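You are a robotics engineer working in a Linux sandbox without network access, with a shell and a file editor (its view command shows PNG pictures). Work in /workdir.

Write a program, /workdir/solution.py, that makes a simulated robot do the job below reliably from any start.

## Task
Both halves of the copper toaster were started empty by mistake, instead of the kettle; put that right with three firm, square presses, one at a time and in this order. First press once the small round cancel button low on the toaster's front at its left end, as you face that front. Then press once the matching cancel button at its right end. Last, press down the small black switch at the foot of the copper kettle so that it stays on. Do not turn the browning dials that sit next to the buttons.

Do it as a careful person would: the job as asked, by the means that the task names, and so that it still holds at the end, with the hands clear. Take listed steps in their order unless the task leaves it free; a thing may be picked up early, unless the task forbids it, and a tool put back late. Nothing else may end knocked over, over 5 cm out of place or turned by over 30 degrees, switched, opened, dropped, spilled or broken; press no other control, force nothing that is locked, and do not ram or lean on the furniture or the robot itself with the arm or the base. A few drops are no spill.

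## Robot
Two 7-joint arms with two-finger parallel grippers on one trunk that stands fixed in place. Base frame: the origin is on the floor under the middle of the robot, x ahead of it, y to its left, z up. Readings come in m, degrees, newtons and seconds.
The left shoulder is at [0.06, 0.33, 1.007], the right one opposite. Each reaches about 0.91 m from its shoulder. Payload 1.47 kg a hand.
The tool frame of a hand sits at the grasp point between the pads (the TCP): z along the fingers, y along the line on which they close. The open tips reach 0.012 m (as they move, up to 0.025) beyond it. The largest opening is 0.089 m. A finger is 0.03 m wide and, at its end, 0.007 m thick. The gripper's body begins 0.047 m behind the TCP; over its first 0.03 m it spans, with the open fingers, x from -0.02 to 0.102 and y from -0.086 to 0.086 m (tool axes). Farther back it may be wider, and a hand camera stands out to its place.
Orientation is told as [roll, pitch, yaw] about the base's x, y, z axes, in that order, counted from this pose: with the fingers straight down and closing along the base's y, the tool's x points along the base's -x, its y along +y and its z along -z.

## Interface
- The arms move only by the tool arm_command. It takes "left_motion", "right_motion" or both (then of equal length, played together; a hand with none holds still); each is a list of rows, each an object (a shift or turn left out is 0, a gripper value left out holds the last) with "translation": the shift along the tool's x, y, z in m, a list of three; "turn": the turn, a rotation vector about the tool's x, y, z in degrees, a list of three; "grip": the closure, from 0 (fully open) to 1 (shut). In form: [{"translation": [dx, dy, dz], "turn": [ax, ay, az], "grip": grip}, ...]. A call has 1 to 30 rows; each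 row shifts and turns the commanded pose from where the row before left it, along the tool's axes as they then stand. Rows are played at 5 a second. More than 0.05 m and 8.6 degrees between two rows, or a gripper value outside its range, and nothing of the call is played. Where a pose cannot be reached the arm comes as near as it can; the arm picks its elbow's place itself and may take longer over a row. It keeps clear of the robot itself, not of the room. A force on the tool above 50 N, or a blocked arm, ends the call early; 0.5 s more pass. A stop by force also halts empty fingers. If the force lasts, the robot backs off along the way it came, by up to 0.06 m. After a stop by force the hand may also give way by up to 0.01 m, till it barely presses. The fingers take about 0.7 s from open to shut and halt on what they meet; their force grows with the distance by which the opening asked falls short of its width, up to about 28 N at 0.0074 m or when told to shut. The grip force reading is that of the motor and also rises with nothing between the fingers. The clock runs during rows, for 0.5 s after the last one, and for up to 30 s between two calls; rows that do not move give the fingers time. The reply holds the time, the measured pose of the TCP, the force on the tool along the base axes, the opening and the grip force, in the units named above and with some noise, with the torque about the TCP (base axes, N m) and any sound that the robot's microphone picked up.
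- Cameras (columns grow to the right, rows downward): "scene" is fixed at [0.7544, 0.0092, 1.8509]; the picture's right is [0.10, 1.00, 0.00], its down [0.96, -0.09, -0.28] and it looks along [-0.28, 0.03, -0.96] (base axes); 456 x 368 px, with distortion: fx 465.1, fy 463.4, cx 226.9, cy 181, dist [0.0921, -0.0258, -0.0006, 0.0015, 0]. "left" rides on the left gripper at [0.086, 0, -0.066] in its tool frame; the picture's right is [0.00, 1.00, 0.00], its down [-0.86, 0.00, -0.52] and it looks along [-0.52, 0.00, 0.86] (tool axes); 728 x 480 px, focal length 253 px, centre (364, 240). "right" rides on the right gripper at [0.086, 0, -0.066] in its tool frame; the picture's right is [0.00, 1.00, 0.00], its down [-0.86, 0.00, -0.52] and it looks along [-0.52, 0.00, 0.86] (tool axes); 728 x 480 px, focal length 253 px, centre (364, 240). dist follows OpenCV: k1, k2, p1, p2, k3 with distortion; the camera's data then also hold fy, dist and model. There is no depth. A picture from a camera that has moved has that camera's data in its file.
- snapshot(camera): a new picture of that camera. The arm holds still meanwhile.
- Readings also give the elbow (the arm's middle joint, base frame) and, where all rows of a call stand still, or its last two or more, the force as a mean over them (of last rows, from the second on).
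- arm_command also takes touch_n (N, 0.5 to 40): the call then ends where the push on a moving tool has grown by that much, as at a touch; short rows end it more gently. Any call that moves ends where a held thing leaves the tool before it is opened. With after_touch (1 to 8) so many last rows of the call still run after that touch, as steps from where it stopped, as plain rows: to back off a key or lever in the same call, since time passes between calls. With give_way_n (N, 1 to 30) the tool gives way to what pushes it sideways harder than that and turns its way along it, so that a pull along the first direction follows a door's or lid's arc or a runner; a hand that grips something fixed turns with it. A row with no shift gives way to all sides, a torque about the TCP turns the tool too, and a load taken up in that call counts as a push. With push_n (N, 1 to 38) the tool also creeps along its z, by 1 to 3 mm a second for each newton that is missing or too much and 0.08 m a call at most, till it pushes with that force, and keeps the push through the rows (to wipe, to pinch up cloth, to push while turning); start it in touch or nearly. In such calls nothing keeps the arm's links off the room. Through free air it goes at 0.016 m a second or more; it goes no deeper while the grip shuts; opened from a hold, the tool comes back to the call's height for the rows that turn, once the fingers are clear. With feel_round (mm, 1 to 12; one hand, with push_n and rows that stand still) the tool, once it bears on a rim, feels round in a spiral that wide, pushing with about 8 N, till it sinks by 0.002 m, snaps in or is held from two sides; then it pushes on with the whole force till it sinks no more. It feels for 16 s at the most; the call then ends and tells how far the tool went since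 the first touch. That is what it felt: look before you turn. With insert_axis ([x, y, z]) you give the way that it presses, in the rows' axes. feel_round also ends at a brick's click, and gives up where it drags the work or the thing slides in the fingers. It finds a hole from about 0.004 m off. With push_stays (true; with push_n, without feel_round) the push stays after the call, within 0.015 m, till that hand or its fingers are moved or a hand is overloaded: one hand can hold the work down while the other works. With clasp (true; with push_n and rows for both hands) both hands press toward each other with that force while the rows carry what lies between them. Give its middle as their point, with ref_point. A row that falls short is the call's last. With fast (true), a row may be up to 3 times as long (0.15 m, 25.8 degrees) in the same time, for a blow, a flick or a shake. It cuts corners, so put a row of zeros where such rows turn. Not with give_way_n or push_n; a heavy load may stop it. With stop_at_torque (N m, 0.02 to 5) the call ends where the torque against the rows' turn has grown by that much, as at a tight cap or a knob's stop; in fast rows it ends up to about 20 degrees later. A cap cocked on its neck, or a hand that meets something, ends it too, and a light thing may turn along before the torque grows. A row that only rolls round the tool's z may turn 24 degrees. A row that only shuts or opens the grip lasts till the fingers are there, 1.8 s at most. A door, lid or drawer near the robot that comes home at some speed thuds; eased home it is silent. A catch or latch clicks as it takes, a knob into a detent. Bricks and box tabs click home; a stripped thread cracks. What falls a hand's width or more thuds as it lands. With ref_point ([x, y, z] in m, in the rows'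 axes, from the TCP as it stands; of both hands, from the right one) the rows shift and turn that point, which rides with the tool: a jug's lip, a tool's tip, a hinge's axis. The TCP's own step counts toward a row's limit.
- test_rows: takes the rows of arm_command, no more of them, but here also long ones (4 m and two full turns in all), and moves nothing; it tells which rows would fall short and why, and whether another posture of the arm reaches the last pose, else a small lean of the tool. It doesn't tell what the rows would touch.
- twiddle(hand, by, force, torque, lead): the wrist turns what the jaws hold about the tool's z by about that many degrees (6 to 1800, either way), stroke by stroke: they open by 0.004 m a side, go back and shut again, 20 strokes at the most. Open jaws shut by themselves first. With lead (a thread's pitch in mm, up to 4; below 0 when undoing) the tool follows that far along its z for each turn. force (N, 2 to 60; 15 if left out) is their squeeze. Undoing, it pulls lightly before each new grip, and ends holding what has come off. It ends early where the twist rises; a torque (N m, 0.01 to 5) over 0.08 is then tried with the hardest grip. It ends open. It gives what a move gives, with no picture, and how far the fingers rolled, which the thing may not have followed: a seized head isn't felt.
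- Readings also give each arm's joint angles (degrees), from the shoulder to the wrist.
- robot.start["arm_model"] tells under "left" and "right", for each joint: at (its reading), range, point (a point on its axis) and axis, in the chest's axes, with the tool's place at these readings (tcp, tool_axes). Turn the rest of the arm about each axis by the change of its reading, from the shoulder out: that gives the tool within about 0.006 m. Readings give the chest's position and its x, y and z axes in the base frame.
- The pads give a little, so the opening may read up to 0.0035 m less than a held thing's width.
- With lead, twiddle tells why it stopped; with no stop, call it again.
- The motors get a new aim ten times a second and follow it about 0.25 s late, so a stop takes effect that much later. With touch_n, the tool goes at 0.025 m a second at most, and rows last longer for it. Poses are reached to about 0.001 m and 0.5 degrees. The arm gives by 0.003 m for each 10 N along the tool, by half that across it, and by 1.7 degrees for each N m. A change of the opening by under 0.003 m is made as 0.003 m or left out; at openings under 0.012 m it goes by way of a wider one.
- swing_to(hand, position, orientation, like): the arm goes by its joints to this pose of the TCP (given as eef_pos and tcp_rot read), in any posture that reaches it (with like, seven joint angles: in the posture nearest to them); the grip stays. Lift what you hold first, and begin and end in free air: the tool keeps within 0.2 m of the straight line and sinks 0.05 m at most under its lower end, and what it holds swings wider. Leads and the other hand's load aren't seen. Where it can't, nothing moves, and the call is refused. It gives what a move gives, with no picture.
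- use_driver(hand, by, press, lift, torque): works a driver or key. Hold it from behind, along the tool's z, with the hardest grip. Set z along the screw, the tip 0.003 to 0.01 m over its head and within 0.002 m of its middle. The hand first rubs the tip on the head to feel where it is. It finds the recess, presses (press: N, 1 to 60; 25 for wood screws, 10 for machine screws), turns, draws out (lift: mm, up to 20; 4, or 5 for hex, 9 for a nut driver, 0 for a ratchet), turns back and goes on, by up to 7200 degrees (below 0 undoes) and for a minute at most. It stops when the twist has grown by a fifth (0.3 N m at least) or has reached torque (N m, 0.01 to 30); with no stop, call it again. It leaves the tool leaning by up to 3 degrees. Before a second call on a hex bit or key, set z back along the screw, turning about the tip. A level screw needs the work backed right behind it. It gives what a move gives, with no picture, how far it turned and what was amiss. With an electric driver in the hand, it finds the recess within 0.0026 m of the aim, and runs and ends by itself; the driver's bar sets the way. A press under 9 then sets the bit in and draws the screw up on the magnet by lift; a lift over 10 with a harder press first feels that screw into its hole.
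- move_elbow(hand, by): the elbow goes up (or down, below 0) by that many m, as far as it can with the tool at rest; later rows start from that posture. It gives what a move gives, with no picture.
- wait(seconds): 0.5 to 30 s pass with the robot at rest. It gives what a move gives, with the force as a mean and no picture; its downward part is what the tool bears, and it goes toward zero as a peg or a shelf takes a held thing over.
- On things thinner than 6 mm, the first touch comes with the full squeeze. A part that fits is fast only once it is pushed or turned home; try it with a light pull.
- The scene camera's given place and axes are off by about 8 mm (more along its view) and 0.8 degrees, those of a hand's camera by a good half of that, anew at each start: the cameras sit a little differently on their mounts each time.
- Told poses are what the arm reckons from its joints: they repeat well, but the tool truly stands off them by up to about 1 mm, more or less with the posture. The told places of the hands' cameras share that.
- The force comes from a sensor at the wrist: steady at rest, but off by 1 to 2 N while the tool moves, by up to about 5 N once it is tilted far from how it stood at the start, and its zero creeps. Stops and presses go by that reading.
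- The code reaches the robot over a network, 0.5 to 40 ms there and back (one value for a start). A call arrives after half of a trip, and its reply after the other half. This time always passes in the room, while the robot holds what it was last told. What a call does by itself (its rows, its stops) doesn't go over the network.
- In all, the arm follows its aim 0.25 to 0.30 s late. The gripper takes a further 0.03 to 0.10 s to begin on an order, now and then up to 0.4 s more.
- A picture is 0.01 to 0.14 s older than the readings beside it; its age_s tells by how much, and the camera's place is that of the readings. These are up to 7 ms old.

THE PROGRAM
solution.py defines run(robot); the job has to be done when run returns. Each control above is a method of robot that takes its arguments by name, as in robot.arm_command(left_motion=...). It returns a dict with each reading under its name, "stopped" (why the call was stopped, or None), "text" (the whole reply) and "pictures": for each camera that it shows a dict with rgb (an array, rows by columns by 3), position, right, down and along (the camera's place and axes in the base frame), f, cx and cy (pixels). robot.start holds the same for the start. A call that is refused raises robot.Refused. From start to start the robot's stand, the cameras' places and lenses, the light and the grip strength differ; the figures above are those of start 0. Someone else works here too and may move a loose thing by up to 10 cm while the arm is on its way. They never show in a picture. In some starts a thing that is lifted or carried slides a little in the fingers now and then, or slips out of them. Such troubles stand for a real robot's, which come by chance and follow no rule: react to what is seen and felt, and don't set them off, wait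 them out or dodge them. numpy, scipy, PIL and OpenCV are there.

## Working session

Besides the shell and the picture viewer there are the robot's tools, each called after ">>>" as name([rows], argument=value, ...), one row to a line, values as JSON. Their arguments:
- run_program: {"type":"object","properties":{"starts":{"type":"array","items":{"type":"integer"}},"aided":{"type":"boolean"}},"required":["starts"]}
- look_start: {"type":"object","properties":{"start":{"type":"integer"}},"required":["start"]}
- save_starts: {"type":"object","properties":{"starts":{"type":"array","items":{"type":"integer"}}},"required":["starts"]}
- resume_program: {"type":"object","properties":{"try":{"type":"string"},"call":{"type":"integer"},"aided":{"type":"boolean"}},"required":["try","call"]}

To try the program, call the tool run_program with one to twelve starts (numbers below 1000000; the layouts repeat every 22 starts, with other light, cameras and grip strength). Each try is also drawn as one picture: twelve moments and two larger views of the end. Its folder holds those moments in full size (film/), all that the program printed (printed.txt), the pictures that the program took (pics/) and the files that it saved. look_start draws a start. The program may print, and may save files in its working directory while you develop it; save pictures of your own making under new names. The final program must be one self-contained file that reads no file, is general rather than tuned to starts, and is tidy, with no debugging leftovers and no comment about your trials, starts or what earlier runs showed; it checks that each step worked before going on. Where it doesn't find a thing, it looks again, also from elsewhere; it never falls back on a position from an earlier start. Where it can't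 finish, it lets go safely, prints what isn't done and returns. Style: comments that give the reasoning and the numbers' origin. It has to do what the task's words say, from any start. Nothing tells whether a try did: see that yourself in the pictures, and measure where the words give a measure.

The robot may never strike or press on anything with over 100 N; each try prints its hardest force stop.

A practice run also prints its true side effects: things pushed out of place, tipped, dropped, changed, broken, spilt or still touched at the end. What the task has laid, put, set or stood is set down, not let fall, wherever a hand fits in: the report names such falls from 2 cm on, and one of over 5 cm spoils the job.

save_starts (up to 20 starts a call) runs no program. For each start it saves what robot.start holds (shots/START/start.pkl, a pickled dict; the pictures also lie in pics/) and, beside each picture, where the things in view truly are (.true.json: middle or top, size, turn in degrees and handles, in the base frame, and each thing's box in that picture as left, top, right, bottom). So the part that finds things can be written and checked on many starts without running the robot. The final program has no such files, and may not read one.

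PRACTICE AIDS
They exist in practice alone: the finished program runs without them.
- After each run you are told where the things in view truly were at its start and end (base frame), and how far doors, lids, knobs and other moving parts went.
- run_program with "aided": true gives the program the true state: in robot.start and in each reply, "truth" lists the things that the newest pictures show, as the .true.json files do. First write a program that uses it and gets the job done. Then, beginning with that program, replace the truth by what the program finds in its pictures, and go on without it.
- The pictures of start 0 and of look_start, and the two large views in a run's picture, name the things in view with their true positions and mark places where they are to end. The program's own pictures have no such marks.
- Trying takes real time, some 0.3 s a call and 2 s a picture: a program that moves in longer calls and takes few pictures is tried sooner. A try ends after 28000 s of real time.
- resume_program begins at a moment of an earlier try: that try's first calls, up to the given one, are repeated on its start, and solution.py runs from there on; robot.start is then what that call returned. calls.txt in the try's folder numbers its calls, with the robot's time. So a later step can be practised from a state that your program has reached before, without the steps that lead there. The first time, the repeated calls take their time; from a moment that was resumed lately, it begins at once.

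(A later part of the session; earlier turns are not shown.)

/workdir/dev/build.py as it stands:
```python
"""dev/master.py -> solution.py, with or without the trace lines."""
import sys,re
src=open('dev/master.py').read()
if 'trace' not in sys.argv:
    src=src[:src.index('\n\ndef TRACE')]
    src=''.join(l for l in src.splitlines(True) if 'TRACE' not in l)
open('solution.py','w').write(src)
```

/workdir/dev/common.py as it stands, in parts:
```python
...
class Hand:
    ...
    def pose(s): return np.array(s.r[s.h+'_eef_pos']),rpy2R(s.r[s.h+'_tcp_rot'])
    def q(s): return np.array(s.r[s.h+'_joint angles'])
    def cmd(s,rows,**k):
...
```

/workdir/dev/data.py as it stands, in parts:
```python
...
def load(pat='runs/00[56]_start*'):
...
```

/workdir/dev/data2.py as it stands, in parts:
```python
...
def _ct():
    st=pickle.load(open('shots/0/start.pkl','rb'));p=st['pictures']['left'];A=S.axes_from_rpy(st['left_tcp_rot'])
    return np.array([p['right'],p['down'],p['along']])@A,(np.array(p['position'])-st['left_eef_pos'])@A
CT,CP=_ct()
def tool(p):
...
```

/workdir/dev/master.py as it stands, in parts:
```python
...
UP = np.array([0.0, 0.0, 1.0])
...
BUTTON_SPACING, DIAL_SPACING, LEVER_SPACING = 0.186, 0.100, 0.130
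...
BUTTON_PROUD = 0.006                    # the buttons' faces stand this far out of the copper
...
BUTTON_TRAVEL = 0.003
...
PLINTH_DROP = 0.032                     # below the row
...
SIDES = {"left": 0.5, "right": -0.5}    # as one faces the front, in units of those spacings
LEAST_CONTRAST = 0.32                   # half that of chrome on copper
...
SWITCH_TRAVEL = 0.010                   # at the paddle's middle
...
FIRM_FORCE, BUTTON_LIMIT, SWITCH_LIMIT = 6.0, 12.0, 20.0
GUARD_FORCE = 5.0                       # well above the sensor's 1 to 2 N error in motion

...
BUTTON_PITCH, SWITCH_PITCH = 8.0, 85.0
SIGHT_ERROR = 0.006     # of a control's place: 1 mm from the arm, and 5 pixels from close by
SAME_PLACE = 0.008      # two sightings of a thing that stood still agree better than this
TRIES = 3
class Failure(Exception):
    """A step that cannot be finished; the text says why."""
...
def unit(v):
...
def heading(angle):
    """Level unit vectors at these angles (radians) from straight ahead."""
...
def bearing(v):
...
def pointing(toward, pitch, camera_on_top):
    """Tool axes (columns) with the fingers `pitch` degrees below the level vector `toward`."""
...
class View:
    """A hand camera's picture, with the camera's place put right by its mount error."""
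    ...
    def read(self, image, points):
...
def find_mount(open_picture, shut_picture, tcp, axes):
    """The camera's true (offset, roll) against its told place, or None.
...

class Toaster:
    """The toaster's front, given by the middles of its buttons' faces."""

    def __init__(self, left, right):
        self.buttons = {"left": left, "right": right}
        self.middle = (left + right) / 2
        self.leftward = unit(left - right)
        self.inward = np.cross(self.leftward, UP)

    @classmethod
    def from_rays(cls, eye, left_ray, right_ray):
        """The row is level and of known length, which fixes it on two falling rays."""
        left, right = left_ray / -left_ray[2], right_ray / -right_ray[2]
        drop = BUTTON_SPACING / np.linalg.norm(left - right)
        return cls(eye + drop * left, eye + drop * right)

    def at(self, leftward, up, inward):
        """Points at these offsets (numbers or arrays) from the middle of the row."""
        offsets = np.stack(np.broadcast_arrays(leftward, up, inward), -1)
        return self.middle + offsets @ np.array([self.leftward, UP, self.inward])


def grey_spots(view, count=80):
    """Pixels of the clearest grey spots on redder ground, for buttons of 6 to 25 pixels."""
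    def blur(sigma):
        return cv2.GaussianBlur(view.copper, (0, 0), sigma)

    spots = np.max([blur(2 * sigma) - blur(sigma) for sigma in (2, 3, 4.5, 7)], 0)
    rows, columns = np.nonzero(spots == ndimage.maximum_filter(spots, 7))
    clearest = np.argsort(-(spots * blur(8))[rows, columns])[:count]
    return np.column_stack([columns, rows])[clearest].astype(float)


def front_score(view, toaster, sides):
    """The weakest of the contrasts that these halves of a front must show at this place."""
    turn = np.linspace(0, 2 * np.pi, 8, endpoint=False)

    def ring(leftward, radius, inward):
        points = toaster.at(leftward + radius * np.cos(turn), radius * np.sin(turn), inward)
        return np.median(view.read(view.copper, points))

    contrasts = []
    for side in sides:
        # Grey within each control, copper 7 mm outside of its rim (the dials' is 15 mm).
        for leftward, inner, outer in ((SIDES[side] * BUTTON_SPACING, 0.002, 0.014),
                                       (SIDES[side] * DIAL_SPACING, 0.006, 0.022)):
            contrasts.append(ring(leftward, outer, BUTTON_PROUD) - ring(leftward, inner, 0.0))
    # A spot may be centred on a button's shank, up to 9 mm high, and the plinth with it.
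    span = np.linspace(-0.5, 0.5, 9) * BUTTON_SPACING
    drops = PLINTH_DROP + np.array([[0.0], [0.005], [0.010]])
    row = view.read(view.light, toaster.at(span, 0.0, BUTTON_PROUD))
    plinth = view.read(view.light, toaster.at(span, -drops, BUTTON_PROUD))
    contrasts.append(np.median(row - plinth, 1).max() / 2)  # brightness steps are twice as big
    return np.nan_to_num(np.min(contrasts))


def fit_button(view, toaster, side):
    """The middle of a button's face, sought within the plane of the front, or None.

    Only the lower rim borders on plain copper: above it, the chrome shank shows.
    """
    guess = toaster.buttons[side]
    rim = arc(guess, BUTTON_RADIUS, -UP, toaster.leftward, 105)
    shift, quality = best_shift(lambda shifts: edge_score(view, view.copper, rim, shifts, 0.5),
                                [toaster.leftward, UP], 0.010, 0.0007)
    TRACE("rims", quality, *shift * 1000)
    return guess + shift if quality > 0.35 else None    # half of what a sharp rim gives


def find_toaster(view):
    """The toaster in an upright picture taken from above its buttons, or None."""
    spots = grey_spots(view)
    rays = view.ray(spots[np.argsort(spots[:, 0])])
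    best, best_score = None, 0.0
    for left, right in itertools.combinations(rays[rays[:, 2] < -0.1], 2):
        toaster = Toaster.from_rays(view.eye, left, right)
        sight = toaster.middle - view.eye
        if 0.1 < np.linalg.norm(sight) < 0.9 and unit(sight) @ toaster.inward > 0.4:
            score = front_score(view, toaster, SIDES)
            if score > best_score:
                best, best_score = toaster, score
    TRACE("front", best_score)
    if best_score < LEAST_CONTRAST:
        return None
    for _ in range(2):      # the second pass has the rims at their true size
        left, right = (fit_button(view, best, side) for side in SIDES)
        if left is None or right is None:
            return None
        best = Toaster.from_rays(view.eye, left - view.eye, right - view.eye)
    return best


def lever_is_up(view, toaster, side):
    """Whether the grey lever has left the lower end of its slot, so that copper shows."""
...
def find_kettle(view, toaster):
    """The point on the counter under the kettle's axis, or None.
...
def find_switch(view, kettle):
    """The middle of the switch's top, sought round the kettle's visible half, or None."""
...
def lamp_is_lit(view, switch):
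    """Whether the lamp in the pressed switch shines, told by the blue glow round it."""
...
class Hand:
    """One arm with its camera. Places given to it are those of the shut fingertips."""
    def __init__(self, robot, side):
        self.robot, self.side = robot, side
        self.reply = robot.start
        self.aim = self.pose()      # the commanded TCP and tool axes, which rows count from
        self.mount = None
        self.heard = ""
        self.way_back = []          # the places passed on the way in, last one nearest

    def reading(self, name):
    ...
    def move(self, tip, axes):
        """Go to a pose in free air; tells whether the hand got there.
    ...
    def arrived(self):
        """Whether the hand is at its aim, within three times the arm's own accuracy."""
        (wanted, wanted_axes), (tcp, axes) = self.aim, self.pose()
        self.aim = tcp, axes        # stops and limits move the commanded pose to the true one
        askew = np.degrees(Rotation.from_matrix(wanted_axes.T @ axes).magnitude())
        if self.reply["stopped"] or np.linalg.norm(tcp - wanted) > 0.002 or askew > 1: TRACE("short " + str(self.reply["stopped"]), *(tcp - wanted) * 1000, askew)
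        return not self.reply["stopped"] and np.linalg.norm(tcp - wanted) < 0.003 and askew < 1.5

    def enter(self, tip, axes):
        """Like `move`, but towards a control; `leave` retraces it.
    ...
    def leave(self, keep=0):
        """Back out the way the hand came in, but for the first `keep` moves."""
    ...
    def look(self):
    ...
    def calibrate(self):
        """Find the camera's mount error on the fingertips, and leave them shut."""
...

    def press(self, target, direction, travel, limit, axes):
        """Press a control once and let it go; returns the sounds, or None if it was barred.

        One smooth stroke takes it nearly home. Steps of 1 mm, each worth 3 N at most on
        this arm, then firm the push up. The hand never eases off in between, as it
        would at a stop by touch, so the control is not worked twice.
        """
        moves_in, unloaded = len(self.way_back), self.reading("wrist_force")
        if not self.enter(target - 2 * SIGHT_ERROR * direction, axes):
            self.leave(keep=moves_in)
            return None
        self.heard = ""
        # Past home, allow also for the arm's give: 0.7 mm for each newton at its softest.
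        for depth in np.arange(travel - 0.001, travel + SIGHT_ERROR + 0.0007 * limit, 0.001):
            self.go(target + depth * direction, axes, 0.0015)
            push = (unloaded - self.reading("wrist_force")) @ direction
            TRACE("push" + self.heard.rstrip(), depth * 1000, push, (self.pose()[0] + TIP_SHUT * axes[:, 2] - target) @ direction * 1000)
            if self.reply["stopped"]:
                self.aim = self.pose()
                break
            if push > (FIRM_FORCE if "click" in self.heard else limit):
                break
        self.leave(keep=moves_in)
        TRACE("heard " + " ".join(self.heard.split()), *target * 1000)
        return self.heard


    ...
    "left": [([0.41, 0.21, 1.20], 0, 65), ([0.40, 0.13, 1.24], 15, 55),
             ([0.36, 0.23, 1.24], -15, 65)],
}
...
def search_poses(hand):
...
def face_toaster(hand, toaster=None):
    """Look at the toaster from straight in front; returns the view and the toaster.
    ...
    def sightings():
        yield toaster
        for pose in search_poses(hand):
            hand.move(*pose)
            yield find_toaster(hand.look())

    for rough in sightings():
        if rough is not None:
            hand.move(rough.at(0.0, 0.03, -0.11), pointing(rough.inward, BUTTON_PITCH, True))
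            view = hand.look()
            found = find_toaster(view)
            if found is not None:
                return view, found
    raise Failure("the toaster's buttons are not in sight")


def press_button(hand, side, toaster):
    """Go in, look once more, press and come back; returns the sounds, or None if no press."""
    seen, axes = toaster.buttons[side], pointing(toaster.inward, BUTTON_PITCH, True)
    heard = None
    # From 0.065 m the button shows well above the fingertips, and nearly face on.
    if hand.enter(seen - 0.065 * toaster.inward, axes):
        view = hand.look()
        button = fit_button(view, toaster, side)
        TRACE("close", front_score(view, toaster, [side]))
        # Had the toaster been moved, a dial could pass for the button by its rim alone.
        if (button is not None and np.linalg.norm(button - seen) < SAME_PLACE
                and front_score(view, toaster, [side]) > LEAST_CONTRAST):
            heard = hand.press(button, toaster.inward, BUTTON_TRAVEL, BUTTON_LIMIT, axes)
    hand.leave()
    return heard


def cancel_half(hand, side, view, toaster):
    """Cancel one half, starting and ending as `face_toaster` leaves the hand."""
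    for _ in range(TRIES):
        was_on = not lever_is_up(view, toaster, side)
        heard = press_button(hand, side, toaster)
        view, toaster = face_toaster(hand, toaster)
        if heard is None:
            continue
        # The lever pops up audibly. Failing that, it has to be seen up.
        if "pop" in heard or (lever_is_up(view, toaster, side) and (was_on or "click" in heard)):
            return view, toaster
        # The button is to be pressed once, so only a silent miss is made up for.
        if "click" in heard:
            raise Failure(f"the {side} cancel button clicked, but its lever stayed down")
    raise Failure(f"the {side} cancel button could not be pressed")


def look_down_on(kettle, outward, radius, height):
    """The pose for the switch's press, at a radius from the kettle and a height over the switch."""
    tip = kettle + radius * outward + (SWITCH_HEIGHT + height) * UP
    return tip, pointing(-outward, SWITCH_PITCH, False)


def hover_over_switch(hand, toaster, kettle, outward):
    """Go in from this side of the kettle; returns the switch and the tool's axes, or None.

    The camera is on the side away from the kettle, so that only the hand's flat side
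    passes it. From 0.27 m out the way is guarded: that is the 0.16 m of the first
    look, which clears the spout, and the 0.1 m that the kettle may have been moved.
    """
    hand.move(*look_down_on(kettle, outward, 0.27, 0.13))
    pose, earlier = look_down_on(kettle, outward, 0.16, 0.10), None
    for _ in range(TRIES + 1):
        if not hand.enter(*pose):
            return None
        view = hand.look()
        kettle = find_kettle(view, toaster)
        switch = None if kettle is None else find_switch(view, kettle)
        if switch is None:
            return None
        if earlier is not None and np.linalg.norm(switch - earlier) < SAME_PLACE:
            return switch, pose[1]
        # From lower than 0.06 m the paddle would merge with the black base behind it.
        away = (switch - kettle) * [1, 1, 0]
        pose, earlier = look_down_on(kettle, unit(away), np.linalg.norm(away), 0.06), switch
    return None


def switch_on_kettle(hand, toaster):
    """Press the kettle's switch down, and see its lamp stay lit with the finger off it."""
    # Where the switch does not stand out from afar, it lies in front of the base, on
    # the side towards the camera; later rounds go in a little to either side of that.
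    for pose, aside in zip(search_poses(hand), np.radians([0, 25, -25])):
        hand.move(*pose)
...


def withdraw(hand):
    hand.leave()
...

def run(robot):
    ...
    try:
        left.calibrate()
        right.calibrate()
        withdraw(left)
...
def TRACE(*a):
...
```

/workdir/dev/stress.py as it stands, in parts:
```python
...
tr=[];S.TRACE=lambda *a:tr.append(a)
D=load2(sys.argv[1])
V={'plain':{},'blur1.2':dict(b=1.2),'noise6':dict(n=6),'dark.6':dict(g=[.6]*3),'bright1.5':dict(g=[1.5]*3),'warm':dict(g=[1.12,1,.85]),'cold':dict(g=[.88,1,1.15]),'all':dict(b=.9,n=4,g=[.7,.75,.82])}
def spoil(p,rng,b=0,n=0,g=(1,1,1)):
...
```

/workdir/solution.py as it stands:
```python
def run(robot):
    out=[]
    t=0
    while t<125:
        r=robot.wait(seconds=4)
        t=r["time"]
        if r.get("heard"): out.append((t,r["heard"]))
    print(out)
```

```bash
cd /workdir; python3 - <<'E'
p='dev/master.py';s=open(p).read()
def rep(a,b):
    global s
    assert s.count(a)==1,(s.count(a),a)
    s=s.replace(a,b)
def between(a,b,new):
    global s
    i=s.index(a);j=s.index(b,i)
    s=s[:i]+new+s[j:]
between('class Toaster:','def grey_spots','''class Toaster:
    """The toaster's front, given by the middles of its buttons' faces.

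    With arrays of shape (n, 1, 3) for these, it stands for n guesses at once.
    """

    def __init__(self, left, right):
        self.buttons = {"left": left, "right": right}
        self.middle = (left + right) / 2
        self.leftward = unit(left - right)
        self.inward = np.cross(self.leftward, UP)

    @classmethod
    def from_rays(cls, eye, left_ray, right_ray):
        """The row is level and of known length, which fixes it on two falling rays."""
        left, right = left_ray / -left_ray[..., 2:], right_ray / -right_ray[..., 2:]
        drop = BUTTON_SPACING / np.linalg.norm(left - right, axis=-1, keepdims=True)
        return cls(eye + drop * left, eye + drop * right)

    def at(self, leftward, up, inward):
        """Points at these offsets (numbers or arrays) from the middle of the row."""
        leftward, up, inward = (np.expand_dims(offset, -1) for offset in (leftward, up, inward))
        return self.middle + leftward * self.leftward + up * UP + inward * self.inward


''')
rep("return np.median(view.read(view.copper, points))","return np.median(view.read(view.copper, points), -1)")
between('''    drops = PLINTH_DROP +''','def fit_button','''    row = view.read(view.light, toaster.at(span, 0.0, BUTTON_PROUD))
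    plinths = [view.read(view.light, toaster.at(span, -PLINTH_DROP - extra, BUTTON_PROUD))
               for extra in (0.0, 0.005, 0.010)]
    contrasts.append(np.median(row - plinths, -1).max(0) / 2)   # brightness steps are twice as big
    return np.nan_to_num(np.min(contrasts, 0))


''')
between('''    best, best_score = None, 0.0''','''    for _ in range(2):      # the second''','''    # Any two spots well below the horizon may be the buttons, if that puts the front
    # within the arm's reach and turns it less than 66 degrees from the camera.
    pairs = np.array(list(itertools.combinations(rays[rays[:, 2] < -0.1], 2))).reshape(-1, 2, 3)
    guesses = Toaster.from_rays(view.eye, pairs[:, :1], pairs[:, 1:])
    sight = guesses.middle - view.eye
    likely = (np.linalg.norm(sight, axis=-1) < 0.9) & ((unit(sight) * guesses.inward).sum(-1) > 0.4)
    scores = front_score(view, guesses, SIDES) * likely[:, 0]
    TRACE("front", scores.max(initial=0.0))
    if scores.max(initial=0.0) < LEAST_CONTRAST:
        return None
    best = Toaster.from_rays(view.eye, *pairs[scores.argmax()])
''')
rep('''GUARD_FORCE = 5.0                       # well above the sensor's 1 to 2 N error in motion''',
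'''GUARD_FORCE = 6.0       # above the sensor's error: 2 N in motion, 2 N more for a 20 degree tilt''')
between('''    def press(self''','''        # Past home, allow''','''    def press(self, target, direction, travel, limit, axes):
        """Press a control once and let it go; tells whether the way to it was free.

        One smooth stroke takes it nearly home. Steps of 1 mm, each worth about 3 N on
        this arm, then firm the push up. The hand never eases off in between, as it
        would at a stop by touch, so the control is not worked twice.
        """
        moves_in, unloaded = len(self.way_back), self.reading("wrist_force")
        if not self.enter(target - 2 * SIGHT_ERROR * direction, axes):
            self.leave(keep=moves_in)
            return False
''')
rep('''*target * 1000)
        return self.heard
''','''*target * 1000)
        return True
''')
rep('''        self.heard = ""
        self.way_back''','''        self.heard = ""             # the sounds since the present attempt began
        self.way_back''')
between('def press_button(','def look_down_on(','''def press_button(hand, side, toaster):
    """Go in, look once more, press and come back; tells whether the press was made."""
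    seen, axes = toaster.buttons[side], pointing(toaster.inward, BUTTON_PITCH, True)
    pressed = False
    # From 0.065 m the button shows well above the fingertips, and nearly face on.
    if hand.enter(seen - 0.065 * toaster.inward, axes):
        view = hand.look()
        button = fit_button(view, toaster, side)
        TRACE("close", front_score(view, toaster, [side]))
        # Had the toaster been moved, a dial could pass for the button by its rim alone.
        if (button is not None and np.linalg.norm(button - seen) < SAME_PLACE
                and front_score(view, toaster, [side]) > LEAST_CONTRAST):
            pressed = hand.press(button, toaster.inward, BUTTON_TRAVEL, BUTTON_LIMIT, axes)
    hand.leave()
    return pressed


def cancel_half(hand, side, view, toaster):
    """Cancel one half, starting and ending as `face_toaster` leaves the hand."""
    for _ in range(TRIES):
        was_on, hand.heard = not lever_is_up(view, toaster, side), ""
        pressed = press_button(hand, side, toaster)
        view, toaster = face_toaster(hand, toaster)
        lever_up = lever_is_up(view, toaster, side)
        # The button is to be pressed once, so only an attempt that left no sign is
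        # made again. The signs are its click, and the lever seen or heard to pop up.
        if "click" in hand.heard:
            if lever_up or "pop" in hand.heard:
                return view, toaster
            raise Failure(f"the {side} cancel button clicked, but its lever stayed down")
        if pressed and was_on and lever_up:
            return view, toaster
    raise Failure(f"the {side} cancel button could not be pressed")


''')
between('''    The camera is on the side away from the kettle, so''','''    pose, earlier = look_down_on(kettle, outward, 0.16''','''    The camera is on the side away from the kettle, so that only the hand's flat side
    passes it. The first look, 0.16 m out, clears the spout; the hand comes to it from
    0.27 m out, beyond the 0.1 m that the kettle may have been moved.
    """
    if not hand.enter(*look_down_on(kettle, outward, 0.27, 0.13)):
        return None
''')
between('''    # Where the switch does not stand out from afar''','def withdraw(','''    for pose in search_poses(hand):
        hand.move(*pose)
        view = hand.look()
        kettle = find_kettle(view, toaster)
        if kettle is None:
            continue
        # Where the switch does not stand out from afar, the hand goes closer along the
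        # line of sight, the one way that is known to be free.
        switch = find_switch(view, kettle)
        outward = heading(bearing((view.eye if switch is None else switch) - kettle))
        hover = hover_over_switch(hand, toaster, kettle, outward)
        lit = False
        if hover is not None:
            switch, axes = hover
            hand.heard = ""
            hand.press(switch, -UP, SWITCH_TRAVEL, SWITCH_LIMIT, axes)
            lit = lamp_is_lit(hand.look(), switch)
        hand.leave()
        if lit:
            return
    raise Failure("the kettle's switch was not reached, or its lamp did not stay lit")


''')
rep('''             ([0.36, 0.23, 1.24], -15, 65)],''','''             ([0.44, 0.17, 1.17], 5, 70)],''')
rep('''    try:
        left.calibrate()''','''    try:
        # The toaster's timer runs out within about 95 s, so nothing below dawdles.
        left.calibrate()''')
open(p,'w').write(s)
E
python3 dev/build.py trace
cat > dev/t10.py <<'E'
import sys;sys.path.insert(0,'dev');sys.path.insert(0,'.');sys.argv=['','runs/00[78]*']
from stress import *
import time,warnings;warnings.simplefilter('error')
for name in V:
    Q=[];t=time.time();miss=[]
    for i,d in enumerate(D):
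        rng=np.random.default_rng(i);sp=lambda h,k:View(spoil(d['P'][h][k],rng,**V[name]),d['M'][h])
        for k in (2,3,5,7):
            tr.clear();T=find_toaster(sp('right',k))
            if T is None: miss.append((d['name'],k,tr[:]));continue
            Q.append([tr[0][1],min(x[1] for x in tr[1:]),max(np.abs(T.buttons['left']-d['L']).max(),np.abs(T.buttons['right']-d['R']).max())*1e3])
    print(name,np.min(Q,0),np.max(Q,0),miss,(time.time()-t)/56,flush=True)
p=D[0]['P']['right'][2]
for im in(p['rgb']*0,p['rgb']*0+128,np.random.default_rng(0).integers(0,255,p['rgb'].shape).astype(np.uint8),p['rgb'][::-1].copy()):
    v=View(dict(p,rgb=im));print(find_toaster(v),find_kettle(View(dict(D[0]['P']['left'][2],rgb=im)),Toaster(D[0]['L'],D[0]['R'])),find_mount(dict(p,rgb=im),dict(p,rgb=im),*tool(p)))
E
timeout 570 python3 dev/t10.py
```

```text
plain [0.55 0.69 1.71] [0.71 0.82 5.36] [] 0.23592727099146163
blur1.2 [0.46 0.6  1.84] [0.68 0.71 9.55] [] 0.2311526026044573
noise6 [0.52 0.69 1.57] [0.72 0.82 5.09] [] 0.23734610847064427
dark.6 [0.49 0.64 1.57] [0.65 0.77 5.35] [] 0.19859855941363744
bright1.5 [0.51 0.72 1.69] [0.77 0.85 5.4 ] [] 0.19700129543031966
warm [0.54 0.68 1.57] [0.7  0.81 5.35] [] 0.18466880917549133
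cold [0.55 0.7  1.71] [0.73 0.83 5.36] [] 0.23008318032537187
all [0.44 0.62 1.69] [0.67 0.74 5.07] [] 0.22118264862469264
None None None
None None None
None None None
None [ 0.72 -0.27  0.91] None
```

```bash
cd /workdir; python3 dev/build.py trace; cat > dev/inject.py <<'E'


# ---- fault injection (development only)
_real, _k = find_switch, [0]
def find_switch(view, kettle):
    _k[0] += 1
    r = _real(view, kettle)
    TRACE(f"call find_switch {_k[0]} {'found' if r is not None else 'NONE'}")
    if _k[0] == 1:
        return kettle + 0.13 * heading(np.radians(155.0)) + 0.038 * UP
    return None if _k[0] in (2, 3, 4) else r
_press, _n = Hand.press, [0]
def press(self, target, *a):
    _n[0] += 1
    if _n[0] == 1:
        target = target + [0.030, -0.093, 0.0]   # barred by bare copper
    if _n[0] == 3:
        target = target + [0.004, 0.093, 0.0]    # a silent miss on bare copper
    r = _press(self, target, *a)
    TRACE(f"call press {r!r} t={self.reply['time']}")
    return r
Hand.press = press
E
cat dev/inject.py >> solution.py; python3 -c "import solution"
```

```text
(no output)
```

>>> run_program(starts=[110,111,101], aided=true)

```text
start 110: the program ran to its end; ended at 166 s after 83 calls; force stops 0; side effects: none; picture: runs/011_start110/film.png
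truly, at the start (base frame, m): left cancel button middle [0.761, 0.058, 0.965], slid to -0.0 (shut 0.0, open 0.003); right cancel button middle [0.761, -0.128, 0.965], slid to -0.0 (shut 0.0, open 0.003); kettle switch middle [0.674, 0.154, 0.949], turned to 0.0 degrees (shut 0.0, open 14.0); kettle lid middle [0.752, 0.25, 1.088], turned to -0.0 degrees (shut 0.0, open 105.0); kettle middle [0.746, 0.256, 1.063], turned -50.0 degrees
truly, at the end (base frame, m): left cancel button middle [0.761, 0.058, 0.965], slid to -0.0 (shut 0.0, open 0.003); right cancel button middle [0.761, -0.128, 0.965], slid to -0.0 (shut 0.0, open 0.003); kettle switch middle [0.675, 0.155, 0.939], turned to 14.0 degrees (shut 0.0, open 14.0); right browning dial middle [0.757, -0.085, 0.965], turned to 100.0 degrees (shut 0.0, open 250.0); left browning dial middle [0.757, 0.015, 0.965], turned to 100.3 degrees (shut 0.0, open 250.0); kettle lid middle [0.752, 0.25, 1.088], turned to -0.0 degrees (shut 0.0, open 105.0); kettle middle [0.746, 0.256, 1.063], turned -50.0 degrees; right toaster lever middle [0.852, -0.1, 1.029], slid to -0.0 (shut 0.0, open 0.068); left toaster lever middle [0.852, 0.03, 1.029], slid to -0.0 (shut 0.0, open 0.068)
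truly, parts that move: left cancel button slides from 0 (shut) to 3 (open) mm: -0 at the start, -0 to 3 on the way, -0 at the end; right cancel button slides from 0 (shut) to 3 (open) mm: -0 at the start, -0 to 3 on the way, -0 at the end; kettle switch turns from 0 (shut) to 14 (open) degrees: 0 at the start, 0 to 14 on the way, 14 at the end; kettle lid turns from 0 (shut) to 105 (open) degrees: -0 at the start, -0 to -0 on the way, -0 at the end; right browning dial turns from 0 (shut) to 250 (open) degrees: 100 at the start, 100 to 100 on the way, 100 at the end; left browning dial turns from 0 (shut) to 250 (open) degrees: 100 at the start, 100 to 100.5 on the way, 100.3 at the end; right toaster lever slides from 0 (shut) to 68 (open) mm: 67.3 at the start, -0 to 67.5 on the way, -0 at the end; left toaster lever slides from 0 (shut) to 68 (open) mm: 67.3 at the start, -0 to 67.5 on the way, -0 at the end
Done: left cancel button.
Done: right cancel button.
Done: kettle switch.

start 111: the program ran to its end; ended at 167 s after 86 calls; force stops 0; side effects: none; picture: runs/011_start111/film.png
truly, at the start (base frame, m): left cancel button middle [0.711, 0.108, 0.965], slid to -0.0 (shut 0.0, open 0.003); right cancel button middle [0.711, -0.078, 0.965], slid to -0.0 (shut 0.0, open 0.003); kettle switch middle [0.624, 0.204, 0.949], turned to 0.0 degrees (shut 0.0, open 14.0); right browning dial middle [0.707, -0.035, 0.965], turned to 100.0 degrees (shut 0.0, open 250.0); kettle lid middle [0.702, 0.3, 1.088], turned to -0.0 degrees (shut 0.0, open 105.0); left browning dial middle [0.707, 0.065, 0.965], turned to 100.0 degrees (shut 0.0, open 250.0); kettle middle [0.696, 0.306, 1.063], turned -50.0 degrees
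truly, at the end (base frame, m): left cancel button middle [0.711, 0.108, 0.965], slid to -0.0 (shut 0.0, open 0.003); right cancel button middle [0.711, -0.078, 0.965], slid to -0.0 (shut 0.0, open 0.003); kettle switch middle [0.625, 0.205, 0.939], turned to 14.0 degrees (shut 0.0, open 14.0); right browning dial middle [0.707, -0.035, 0.965], turned to 100.0 degrees (shut 0.0, open 250.0); left browning dial middle [0.708, 0.065, 0.965], turned to 100.0 degrees (shut 0.0, open 250.0); kettle lid middle [0.702, 0.3, 1.088], turned to -0.0 degrees (shut 0.0, open 105.0); right toaster lever middle [0.802, -0.05, 1.029], slid to -0.0 (shut 0.0, open 0.068); kettle middle [0.696, 0.306, 1.063], turned -50.0 degrees; left toaster lever middle [0.802, 0.08, 1.029], slid to -0.0 (shut 0.0, open 0.068); toaster middle [0.845, 0.015, 1.007], turned -90.0 degrees; kettle base middle [0.705, 0.3, 0.921], turned 8.0 degrees
truly, parts that move: left cancel button slides from 0 (shut) to 3 (open) mm: -0 at the start, -0 to 3 on the way, -0 at the end; right cancel button slides from 0 (shut) to 3 (open) mm: -0 at the start, -0 to 3 on the way, -0 at the end; kettle switch turns from 0 (shut) to 14 (open) degrees: 0 at the start, 0 to 14 on the way, 14 at the end; right browning dial turns from 0 (shut) to 250 (open) degrees: 100 at the start, 100 to 100 on the way, 100 at the end; kettle lid turns from 0 (shut) to 105 (open) degrees: -0 at the start, -0 to -0 on the way, -0 at the end; left browning dial turns from 0 (shut) to 250 (open) degrees: 100 at the start, 100 to 100 on the way, 100 at the end; right toaster lever slides from 0 (shut) to 68 (open) mm: 67.3 at the start, -0 to 67.5 on the way, -0 at the end; left toaster lever slides from 0 (shut) to 68 (open) mm: 67.3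 at the start, -0 to 67.5 on the way, -0 at the end
Done: left cancel button.
Done: right cancel button.
Done: kettle switch.

start 101: the program ran to its end; ended at 165 s after 85 calls; force stops 0; side effects: none; picture: runs/011_start101/film.png
truly, at the start (base frame, m): left cancel button middle [0.711, 0.058, 0.965], slid to -0.0 (shut 0.0, open 0.003); right cancel button middle [0.711, -0.128, 0.965], slid to -0.0 (shut 0.0, open 0.003); kettle switch middle [0.624, 0.154, 0.949], turned to 0.0 degrees (shut 0.0, open 14.0)
truly, at the end (base frame, m): left cancel button middle [0.711, 0.058, 0.965], slid to -0.0 (shut 0.0, open 0.003); right cancel button middle [0.711, -0.128, 0.965], slid to -0.0 (shut 0.0, open 0.003); kettle switch middle [0.625, 0.154, 0.939], turned to 14.0 degrees (shut 0.0, open 14.0); right browning dial middle [0.707, -0.085, 0.965], turned to 100.0 degrees (shut 0.0, open 250.0); left browning dial middle [0.708, 0.015, 0.965], turned to 100.0 degrees (shut 0.0, open 250.0); kettle lid middle [0.702, 0.25, 1.088], turned to -0.0 degrees (shut 0.0, open 105.0); kettle middle [0.696, 0.256, 1.063], turned -50.0 degrees; right toaster lever middle [0.802, -0.1, 1.029], slid to -0.0 (shut 0.0, open 0.068); left toaster lever middle [0.802, 0.03, 1.029], slid to -0.0 (shut 0.0, open 0.068); toaster middle [0.845, -0.035, 1.007], turned -90.0 degrees; kettle base middle [0.705, 0.25, 0.921], turned 8.0 degrees
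truly, parts that move: left cancel button slides from 0 (shut) to 3 (open) mm: -0 at the start, -0 to 3 on the way, -0 at the end; right cancel button slides from 0 (shut) to 3 (open) mm: -0 at the start, -0 to 3 on the way, -0 at the end; kettle switch turns from 0 (shut) to 14 (open) degrees: 0 at the start, 0 to 14 on the way, 14 at the end; kettle lid turns from 0 (shut) to 105 (open) degrees: -0 at the start, -0 to -0 on the way, -0 at the end; left browning dial turns from 0 (shut) to 250 (open) degrees: 100 at the start, 100 to 100 on the way, 100 at the end; right browning dial turns from 0 (shut) to 250 (open) degrees: 100 at the start, 100 to 100 on the way, 100 at the end; right toaster lever slides from 0 (shut) to 68 (open) mm: 67.3 at the start, -0 to 67.5 on the way, -0 at the end; left toaster lever slides from 0 (shut) to 68 (open) mm: 67.3 at the start, -0 to 67.5 on the way, -0 at the end
Done: left cancel button.
Done: right cancel button.
Done: kettle switch.
```

```bash
cd /workdir; for s in 101 110 111; do echo == $s; grep -E '^(short|call|heard|switch|lamp)' runs/011_start$s/trace.txt | sed 's/; the commanded.*got//' | cut -c1-200; done; grep push runs/011_start101/trace.txt
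```

```text
== 101
short stopped in row 23 (right hand): the force on the tool changed by as much as was asked [-14.08, 15.26, 2.33, 0.3]
call press False t=31.6 []
heard pop, click [709.73, 57.79, 966.81]
call press True t=49.7 []
heard  [715.59, -34.79, 965.56]
call press True t=69.6 []
heard pop, click [711.69, -127.81, 965.47]
call press True t=86.2 []
switch [0.63]
call find_switch 1 found []
short stopped in row 24 (left hand): the force on the tool changed by as much as was asked [-11.63, -30.67, 23.13, 5.93]
short None [2.2, 0.2, 0.4, 0.54]
switch [0.72]
call find_switch 2 found []
switch [0.81]
call find_switch 3 found []
switch [0.72]
call find_switch 4 found []
switch [0.76]
call find_switch 5 found []
switch [0.81]
call find_switch 6 found []
heard click [620.93, 151.19, 954.47]
call press True t=157.9 []
lamp [2.9]
== 110
short stopped in row 19 (right hand): the force on the tool changed by as much as was asked [-28.05, 29.96, -0.65, 0.41]
short None [0.4, 2.3, 0.5, 0.22]
call press False t=31.3 []
heard pop, click [758.37, 57.17, 963.8]
call press True t=49.3 []
heard  [763.99, -35.88, 962.91]
call press True t=70.2 []
heard pop, click [759.89, -128.67, 962.97]
call press True t=87.6 []
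switch [0.8]
call find_switch 1 found []
short stopped in row 25 (left hand): the force on the tool changed by as much as was asked [-20.28, -27.06, 20.62, 5.59]
switch [0.71]
call find_switch 2 found []
switch [0.86]
call find_switch 3 found []
switch [0.83]
call find_switch 4 found []
switch [0.89]
call find_switch 5 found []
switch [0.84]
call find_switch 6 found []
heard click [673.81, 154.08, 950.37]
call press True t=159.0 []
lamp [3.38]
== 111
short stopped in row 24 (right hand): the force on the tool changed by as much as was asked [-12.86, 13.67, 0.08, 0.25]
call press False t=32.6 []
heard pop, click [709.18, 107.07, 965.3]
call press True t=51.3 []
heard  [714.02, 14.06, 964.45]
call press True t=71.8 []
heard pop, click [709.99, -79.12, 964.47]
call press True t=89.2 []
switch [0.9]
call find_switch 1 found []
short stopped in row 25 (left hand): the force on the tool changed by as much as was asked [-10.32, -34.15, 20.27, 5.15]
switch [0.71]
call find_switch 2 found []
switch [0.92]
call find_switch 3 found []
switch [0.82]
call find_switch 4 found []
short None [-0.98, -0.2, -2.13, 0.24]
switch [0.91]
call find_switch 5 found []
switch [0.91]
call find_switch 6 found []
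heard click [623.14, 200.88, 952.93]
call press True t=160.4 []
lamp [3.44]
push   pop, click [2.0, 3.31, 1.72]
push   pop, click [3.0, 3.01, 1.72]
push   pop, click [4.0, 5.82, 1.82]
push   pop, click [5.0, 8.53, 1.92]
push [2.0, 8.72, -1.63]
push [3.0, 11.73, -1.63]
push [4.0, 14.04, -1.63]
push   pop, click [2.0, 5.6, -0.33]
push   pop, click [3.0, 8.71, -0.23]
push [9.0, 1.6, 7.57]
push   click [10.0, -0.1, 9.87]
push   click [11.0, -0.1, 10.67]
push   click [12.0, 0.6, 11.37]
push   click [13.0, 1.9, 11.47]
push   click [14.0, 3.5, 11.77]
push   click [15.0, 5.2, 11.97]
push   click [16.0, 6.4, 12.17]
```

```bash
cd /workdir; python3 - <<'E'
import glob,pickle,numpy as np
np.set_printoptions(precision=2,suppress=True,linewidth=170)
for h in('left','right'):
    R=np.array([np.r_[s[h+'_eef_pos'],s[h+'_tcp_rot'],s[h+'_joint angles']] for s in(pickle.load(open(f,'rb')) for f in glob.glob('shots/*/start.pkl'))])
    print(h,len(R),R.min(0),R.max(0),sep='\n')
p='dev/master.py';s=open(p).read()
for a,b in(("within three times the arm's own accuracy","within five times the arm's own accuracy"),("< 0.003 and askew < 1.5","< 0.005 and askew < 2.5")):
    assert s.count(a)==1;s=s.replace(a,b)
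open(p,'w').write(s)
E
python3 dev/build.py; awk 'length>100' solution.py; sed -n 1,62p solution.py; echo ...; sed -n '/^# -* the toaster/,/^# -* the hands/p' solution.py
```

```text
left
28
[   0.28    0.13    1.21   -0.1    -0.2    -0.2    45.1   -35.2   -35.3    73.8   -21.3   106.8  -147.5 ]
[   0.36    0.23    1.31    0.1     0.1     0.3    89.2   -15.5    -3.9   103.5    -1.4   122.7  -129.8 ]
right
28
[   0.3    -0.15    1.18   -0.1    -0.1    -0.1    34.5   -16.7   -29.4    67.4    -8.8    98.1  -144.6 ]
[   0.39   -0.05    1.3     0.1     0.1     0.1    71.2    -6.5     7.4    95.9     1.2   121.8  -133.2 ]
"""Cancel both halves of the copper toaster, left then right, and switch the kettle on.

The right hand points forward and presses the buttons, the left hand points down and
presses the switch, each with its shut fingertips. Every target is found with the
pressing hand's own camera, first from afar and again just before the press. A press
is one stroke to the end stop, and is confirmed by its sound and by sight.

Lengths are in m, forces in N, places in the robot's base frame.
"""
import itertools

import cv2
import numpy as np
from scipy import ndimage
from scipy.spatial.transform import Rotation

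UP = np.array([0.0, 0.0, 1.0])

# The gripper, from the robot's data sheet.
TIP_OPEN, TIP_SHUT = 0.012, 0.025       # how far the fingertips reach beyond the TCP
FINGER_WIDTH, FINGER_END = 0.030, 0.007
HALF_OPENING = 0.0445

# The toaster's front, measured in rectified pictures. One level row holds button,
# dial, dial, button; the black plinth runs below it and the levers sit above it.
BUTTON_SPACING, DIAL_SPACING, LEVER_SPACING = 0.186, 0.100, 0.130
BUTTON_RADIUS = 0.0068
BUTTON_PROUD = 0.006                    # the buttons' faces stand this far out of the copper
BUTTON_HEIGHT = 0.050                   # above the counter
BUTTON_TRAVEL = 0.003
TOASTER_HALF = 0.125                    # half its width, and about half its depth
PLINTH_DROP = 0.032                     # below the row
LEVER_DOWN = 0.043                      # above the row, while that half is on
LEVER_PROUD = 0.014                     # in front of the buttons' faces
SIDES = {"left": 0.5, "right": -0.5}    # as one faces the front, in units of those spacings
LEAST_CONTRAST = 0.32                   # half that of chrome on copper

# The kettle, measured likewise. The switch is a flat paddle that points away from the
# kettle's axis and overhangs the round black base.
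BASE_RADIUS = 0.105
SWITCH_WIDTH, SWITCH_THICKNESS = 0.024, 0.008
SWITCH_ROOT, SWITCH_END = 0.114, 0.143  # from the kettle's axis
SWITCH_HEIGHT = 0.038                   # of its top, above the counter
SWITCH_TRAVEL = 0.010                   # at the paddle's middle

# The controls click at 1 to 5 N, so a press is firm at 6 N. One that brings no click is
# given up before the loose toaster slides (16 N), or at half of the data sheet's
# stiffest switch, since a push beyond the base's rim could tip the kettle.
FIRM_FORCE, BUTTON_LIMIT, SWITCH_LIMIT = 6.0, 12.0, 20.0
GUARD_FORCE = 6.0       # above the sensor's error: 2 N in motion, 2 N more for a 20 degree tilt

# The fingers point 8 degrees down at the buttons, which lifts the wrist off the
# counter, and lean 5 degrees off the kettle; the strokes go along the controls' axes.
BUTTON_PITCH, SWITCH_PITCH = 8.0, 85.0

SIGHT_ERROR = 0.006     # of a control's place: 1 mm from the arm, and 5 pixels from close by
SAME_PLACE = 0.008      # two sightings of a thing that stood still agree better than this
TRIES = 3


class Failure(Exception):
    """A step that cannot be finished; the text says why."""
...
# -------------------------------------------------------------------------- the toaster

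class Toaster:
    """The toaster's front, given by the middles of its buttons' faces.

    With arrays of shape (n, 1, 3) for these, it stands for n guesses at once.
    """

    def __init__(self, left, right):
        self.buttons = {"left": left, "right": right}
        self.middle = (left + right) / 2
        self.leftward = unit(left - right)
        self.inward = np.cross(self.leftward, UP)

    @classmethod
    def from_rays(cls, eye, left_ray, right_ray):
        """The row is level and of known length, which fixes it on two falling rays."""
        left, right = left_ray / -left_ray[..., 2:], right_ray / -right_ray[..., 2:]
        drop = BUTTON_SPACING / np.linalg.norm(left - right, axis=-1, keepdims=True)
        return cls(eye + drop * left, eye + drop * right)

    def at(self, leftward, up, inward):
        """Points at these offsets (numbers or arrays) from the middle of the row."""
        leftward, up, inward = (np.expand_dims(offset, -1) for offset in (leftward, up, inward))
        return self.middle + leftward * self.leftward + up * UP + inward * self.inward


def grey_spots(view, count=80):
    """Pixels of the clearest grey spots on redder ground, for buttons of 6 to 25 pixels."""
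    def blur(sigma):
        return cv2.GaussianBlur(view.copper, (0, 0), sigma)

    spots = np.max([blur(2 * sigma) - blur(sigma) for sigma in (2, 3, 4.5, 7)], 0)
    rows, columns = np.nonzero(spots == ndimage.maximum_filter(spots, 7))
    clearest = np.argsort(-(spots * blur(8))[rows, columns])[:count]
    return np.column_stack([columns, rows])[clearest].astype(float)


def front_score(view, toaster, sides):
    """The weakest of the contrasts that these halves of a front must show at this place."""
    turn = np.linspace(0, 2 * np.pi, 8, endpoint=False)

    def ring(leftward, radius, inward):
        points = toaster.at(leftward + radius * np.cos(turn), radius * np.sin(turn), inward)
        return np.median(view.read(view.copper, points), -1)

    contrasts = []
    for side in sides:
        # Grey within each control, copper 7 mm outside of its rim (the dials' is 15 mm).
        for leftward, inner, outer in ((SIDES[side] * BUTTON_SPACING, 0.002, 0.014),
                                       (SIDES[side] * DIAL_SPACING, 0.006, 0.022)):
            contrasts.append(ring(leftward, outer, BUTTON_PROUD) - ring(leftward, inner, 0.0))
    # A spot may be centred on a button's shank, up to 9 mm high, and the plinth with it.
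    span = np.linspace(-0.5, 0.5, 9) * BUTTON_SPACING
    row = view.read(view.light, toaster.at(span, 0.0, BUTTON_PROUD))
    plinths = [view.read(view.light, toaster.at(span, -PLINTH_DROP - extra, BUTTON_PROUD))
               for extra in (0.0, 0.005, 0.010)]
    contrasts.append(np.median(row - plinths, -1).max(0) / 2)   # brightness steps are twice as big
    return np.nan_to_num(np.min(contrasts, 0))


def fit_button(view, toaster, side):
    """The middle of a button's face, sought within the plane of the front, or None.

    Only the lower rim borders on plain copper: above it, the chrome shank shows.
    """
    guess = toaster.buttons[side]
    rim = arc(guess, BUTTON_RADIUS, -UP, toaster.leftward, 105)
    shift, quality = best_shift(lambda shifts: edge_score(view, view.copper, rim, shifts, 0.5),
                                [toaster.leftward, UP], 0.010, 0.0007)
    return guess + shift if quality > 0.35 else None    # half of what a sharp rim gives


def find_toaster(view):
    """The toaster in an upright picture taken from above its buttons, or None."""
    spots = grey_spots(view)
    rays = view.ray(spots[np.argsort(spots[:, 0])])
    # Any two spots well below the horizon may be the buttons, if that puts the front
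    # within the arm's reach and turns it less than 66 degrees from the camera.
    pairs = np.array(list(itertools.combinations(rays[rays[:, 2] < -0.1], 2))).reshape(-1, 2, 3)
    guesses = Toaster.from_rays(view.eye, pairs[:, :1], pairs[:, 1:])
    sight = guesses.middle - view.eye
    likely = (np.linalg.norm(sight, axis=-1) < 0.9) & ((unit(sight) * guesses.inward).sum(-1) > 0.4)
    scores = front_score(view, guesses, SIDES) * likely[:, 0]
    if scores.max(initial=0.0) < LEAST_CONTRAST:
        return None
    best = Toaster.from_rays(view.eye, *pairs[scores.argmax()])
    for _ in range(2):      # the second pass has the rims at their true size
        left, right = (fit_button(view, best, side) for side in SIDES)
        if left is None or right is None:
            return None
        best = Toaster.from_rays(view.eye, left - view.eye, right - view.eye)
    return best


def lever_is_up(view, toaster, side):
    """Whether the grey lever has left the lower end of its slot, so that copper shows."""
    beside = SIDES[side] * LEVER_SPACING + np.array([-0.014, -0.011, -0.008, 0.008, 0.011, 0.014])
    there = np.median(view.read(view.copper, toaster.at(beside, LEVER_DOWN, -LEVER_PROUD)))
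    between_dials = toaster.at(np.linspace(-0.025, 0.025, 7), 0.0, BUTTON_PROUD)
    return there > 0.55 * np.median(view.read(view.copper, between_dials))


# --------------------------------------------------------------------------- the kettle

def find_kettle(view, toaster):
    """The point on the counter under the kettle's axis, or None.

    It shows as the near rim of a black disc on the lighter counter, under a copper body.
    The toaster gives the counter's height. It is copper over black too, so its own
    place is left out.
    """
    counter = toaster.middle[2] - BUTTON_HEIGHT
    ticks = np.arange(-0.7, 0.7, 0.006)     # all round the camera, as far as the arm reaches
    x, y = np.meshgrid(view.eye[0] + ticks, view.eye[1] + ticks)
    centres = np.column_stack([x.ravel(), y.ravel(), np.full(x.size, counter)])[:, None]
    outward = heading(bearing(view.eye - centres) + np.radians(np.linspace(-60, 60, 13)))
    around = centres + (BASE_RADIUS + 0.007) * outward
    black = view.read(view.light, centres + BASE_RADIUS * outward + 0.007 * UP)
    rim = np.nan_to_num(np.tanh(view.read(view.light, around) - black)).mean(-1)
    body = view.read(view.copper, centres + 0.095 * outward + 0.05 * UP)
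    redder = np.nan_to_num(np.tanh((body - view.read(view.copper, around)) / 0.2)).mean(-1)
    apart = np.linalg.norm(centres[:, 0] - toaster.at(0.0, -BUTTON_HEIGHT, TOASTER_HALF), axis=1)
    scores = rim * (redder > 0.2) * (apart > TOASTER_HALF + BASE_RADIUS - 0.02)
    best = scores.argmax()
    centre = centres[best, 0]

    near = heading(bearing(view.eye - centre))
    outline = arc(centre, BASE_RADIUS, near, np.cross(UP, near), 60, 40)
    shift, quality = best_shift(lambda shifts: edge_score(view, view.warm, outline, shifts, 1.0),
                                np.eye(3)[:2], 0.016, 0.001)
    # Shadow softens the rim and the paddle hides part of it, hence the low demands.
    return centre + shift if scores[best] > 0.4 and quality > 0.25 else None


def switch_outline(kettle, outward):
    """The paddle's end and the outer half of its sides, which stand out over the counter."""
    end = kettle + SWITCH_END * outward + (SWITCH_HEIGHT - SWITCH_THICKNESS / 2) * UP
    sideways = np.cross(UP, outward)
    a, b = end + SWITCH_WIDTH / 2 * sideways, end - SWITCH_WIDTH / 2 * sideways
    back = (SWITCH_ROOT - SWITCH_END) / 2 * outward
    return np.concatenate([line(a, b, outward), line(a, a + back, sideways, 5),
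                           line(b, b + back, -sideways, 5)], 1)


def find_switch(view, kettle):
    """The middle of the switch's top, sought round the kettle's visible half, or None."""
    def fit(angle):
        outward = heading(angle)
        outline = switch_outline(kettle, outward)
        shift, quality = best_shift(
            lambda shifts: edge_score(view, view.warm, outline, shifts, 1.0),
            [outward, np.cross(UP, outward)], 0.005, 0.001)
        middle = kettle + (SWITCH_ROOT + SWITCH_END) / 2 * outward + SWITCH_HEIGHT * UP
        return quality, middle + shift

    # Steps of 3 degrees are 7.5 mm at the paddle's end, so the searches overlap.
    angles = bearing(view.eye - kettle) + np.radians(np.arange(-90, 91, 3))
    quality, middle = max(map(fit, angles), key=lambda found: found[0])
    return middle if quality > 0.55 else None   # any two of its three edges reach that


def lamp_is_lit(view, switch):
    """Whether the lamp in the pressed switch shines, told by the blue glow round it."""
    ticks = np.linspace(-0.009, 0.009, 19)
    x, y = np.meshgrid(ticks, ticks)
    paddle = switch + np.stack([x, y, np.full_like(x, -SWITCH_TRAVEL)], -1)
    # The glow is 2.5 times as blue as red and the unlit paddle is grey; 1.6 lies midway.
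    return np.percentile(view.read(view.blue, paddle), 90) > np.log(1.6)


# ---------------------------------------------------------------------------- the hands
```

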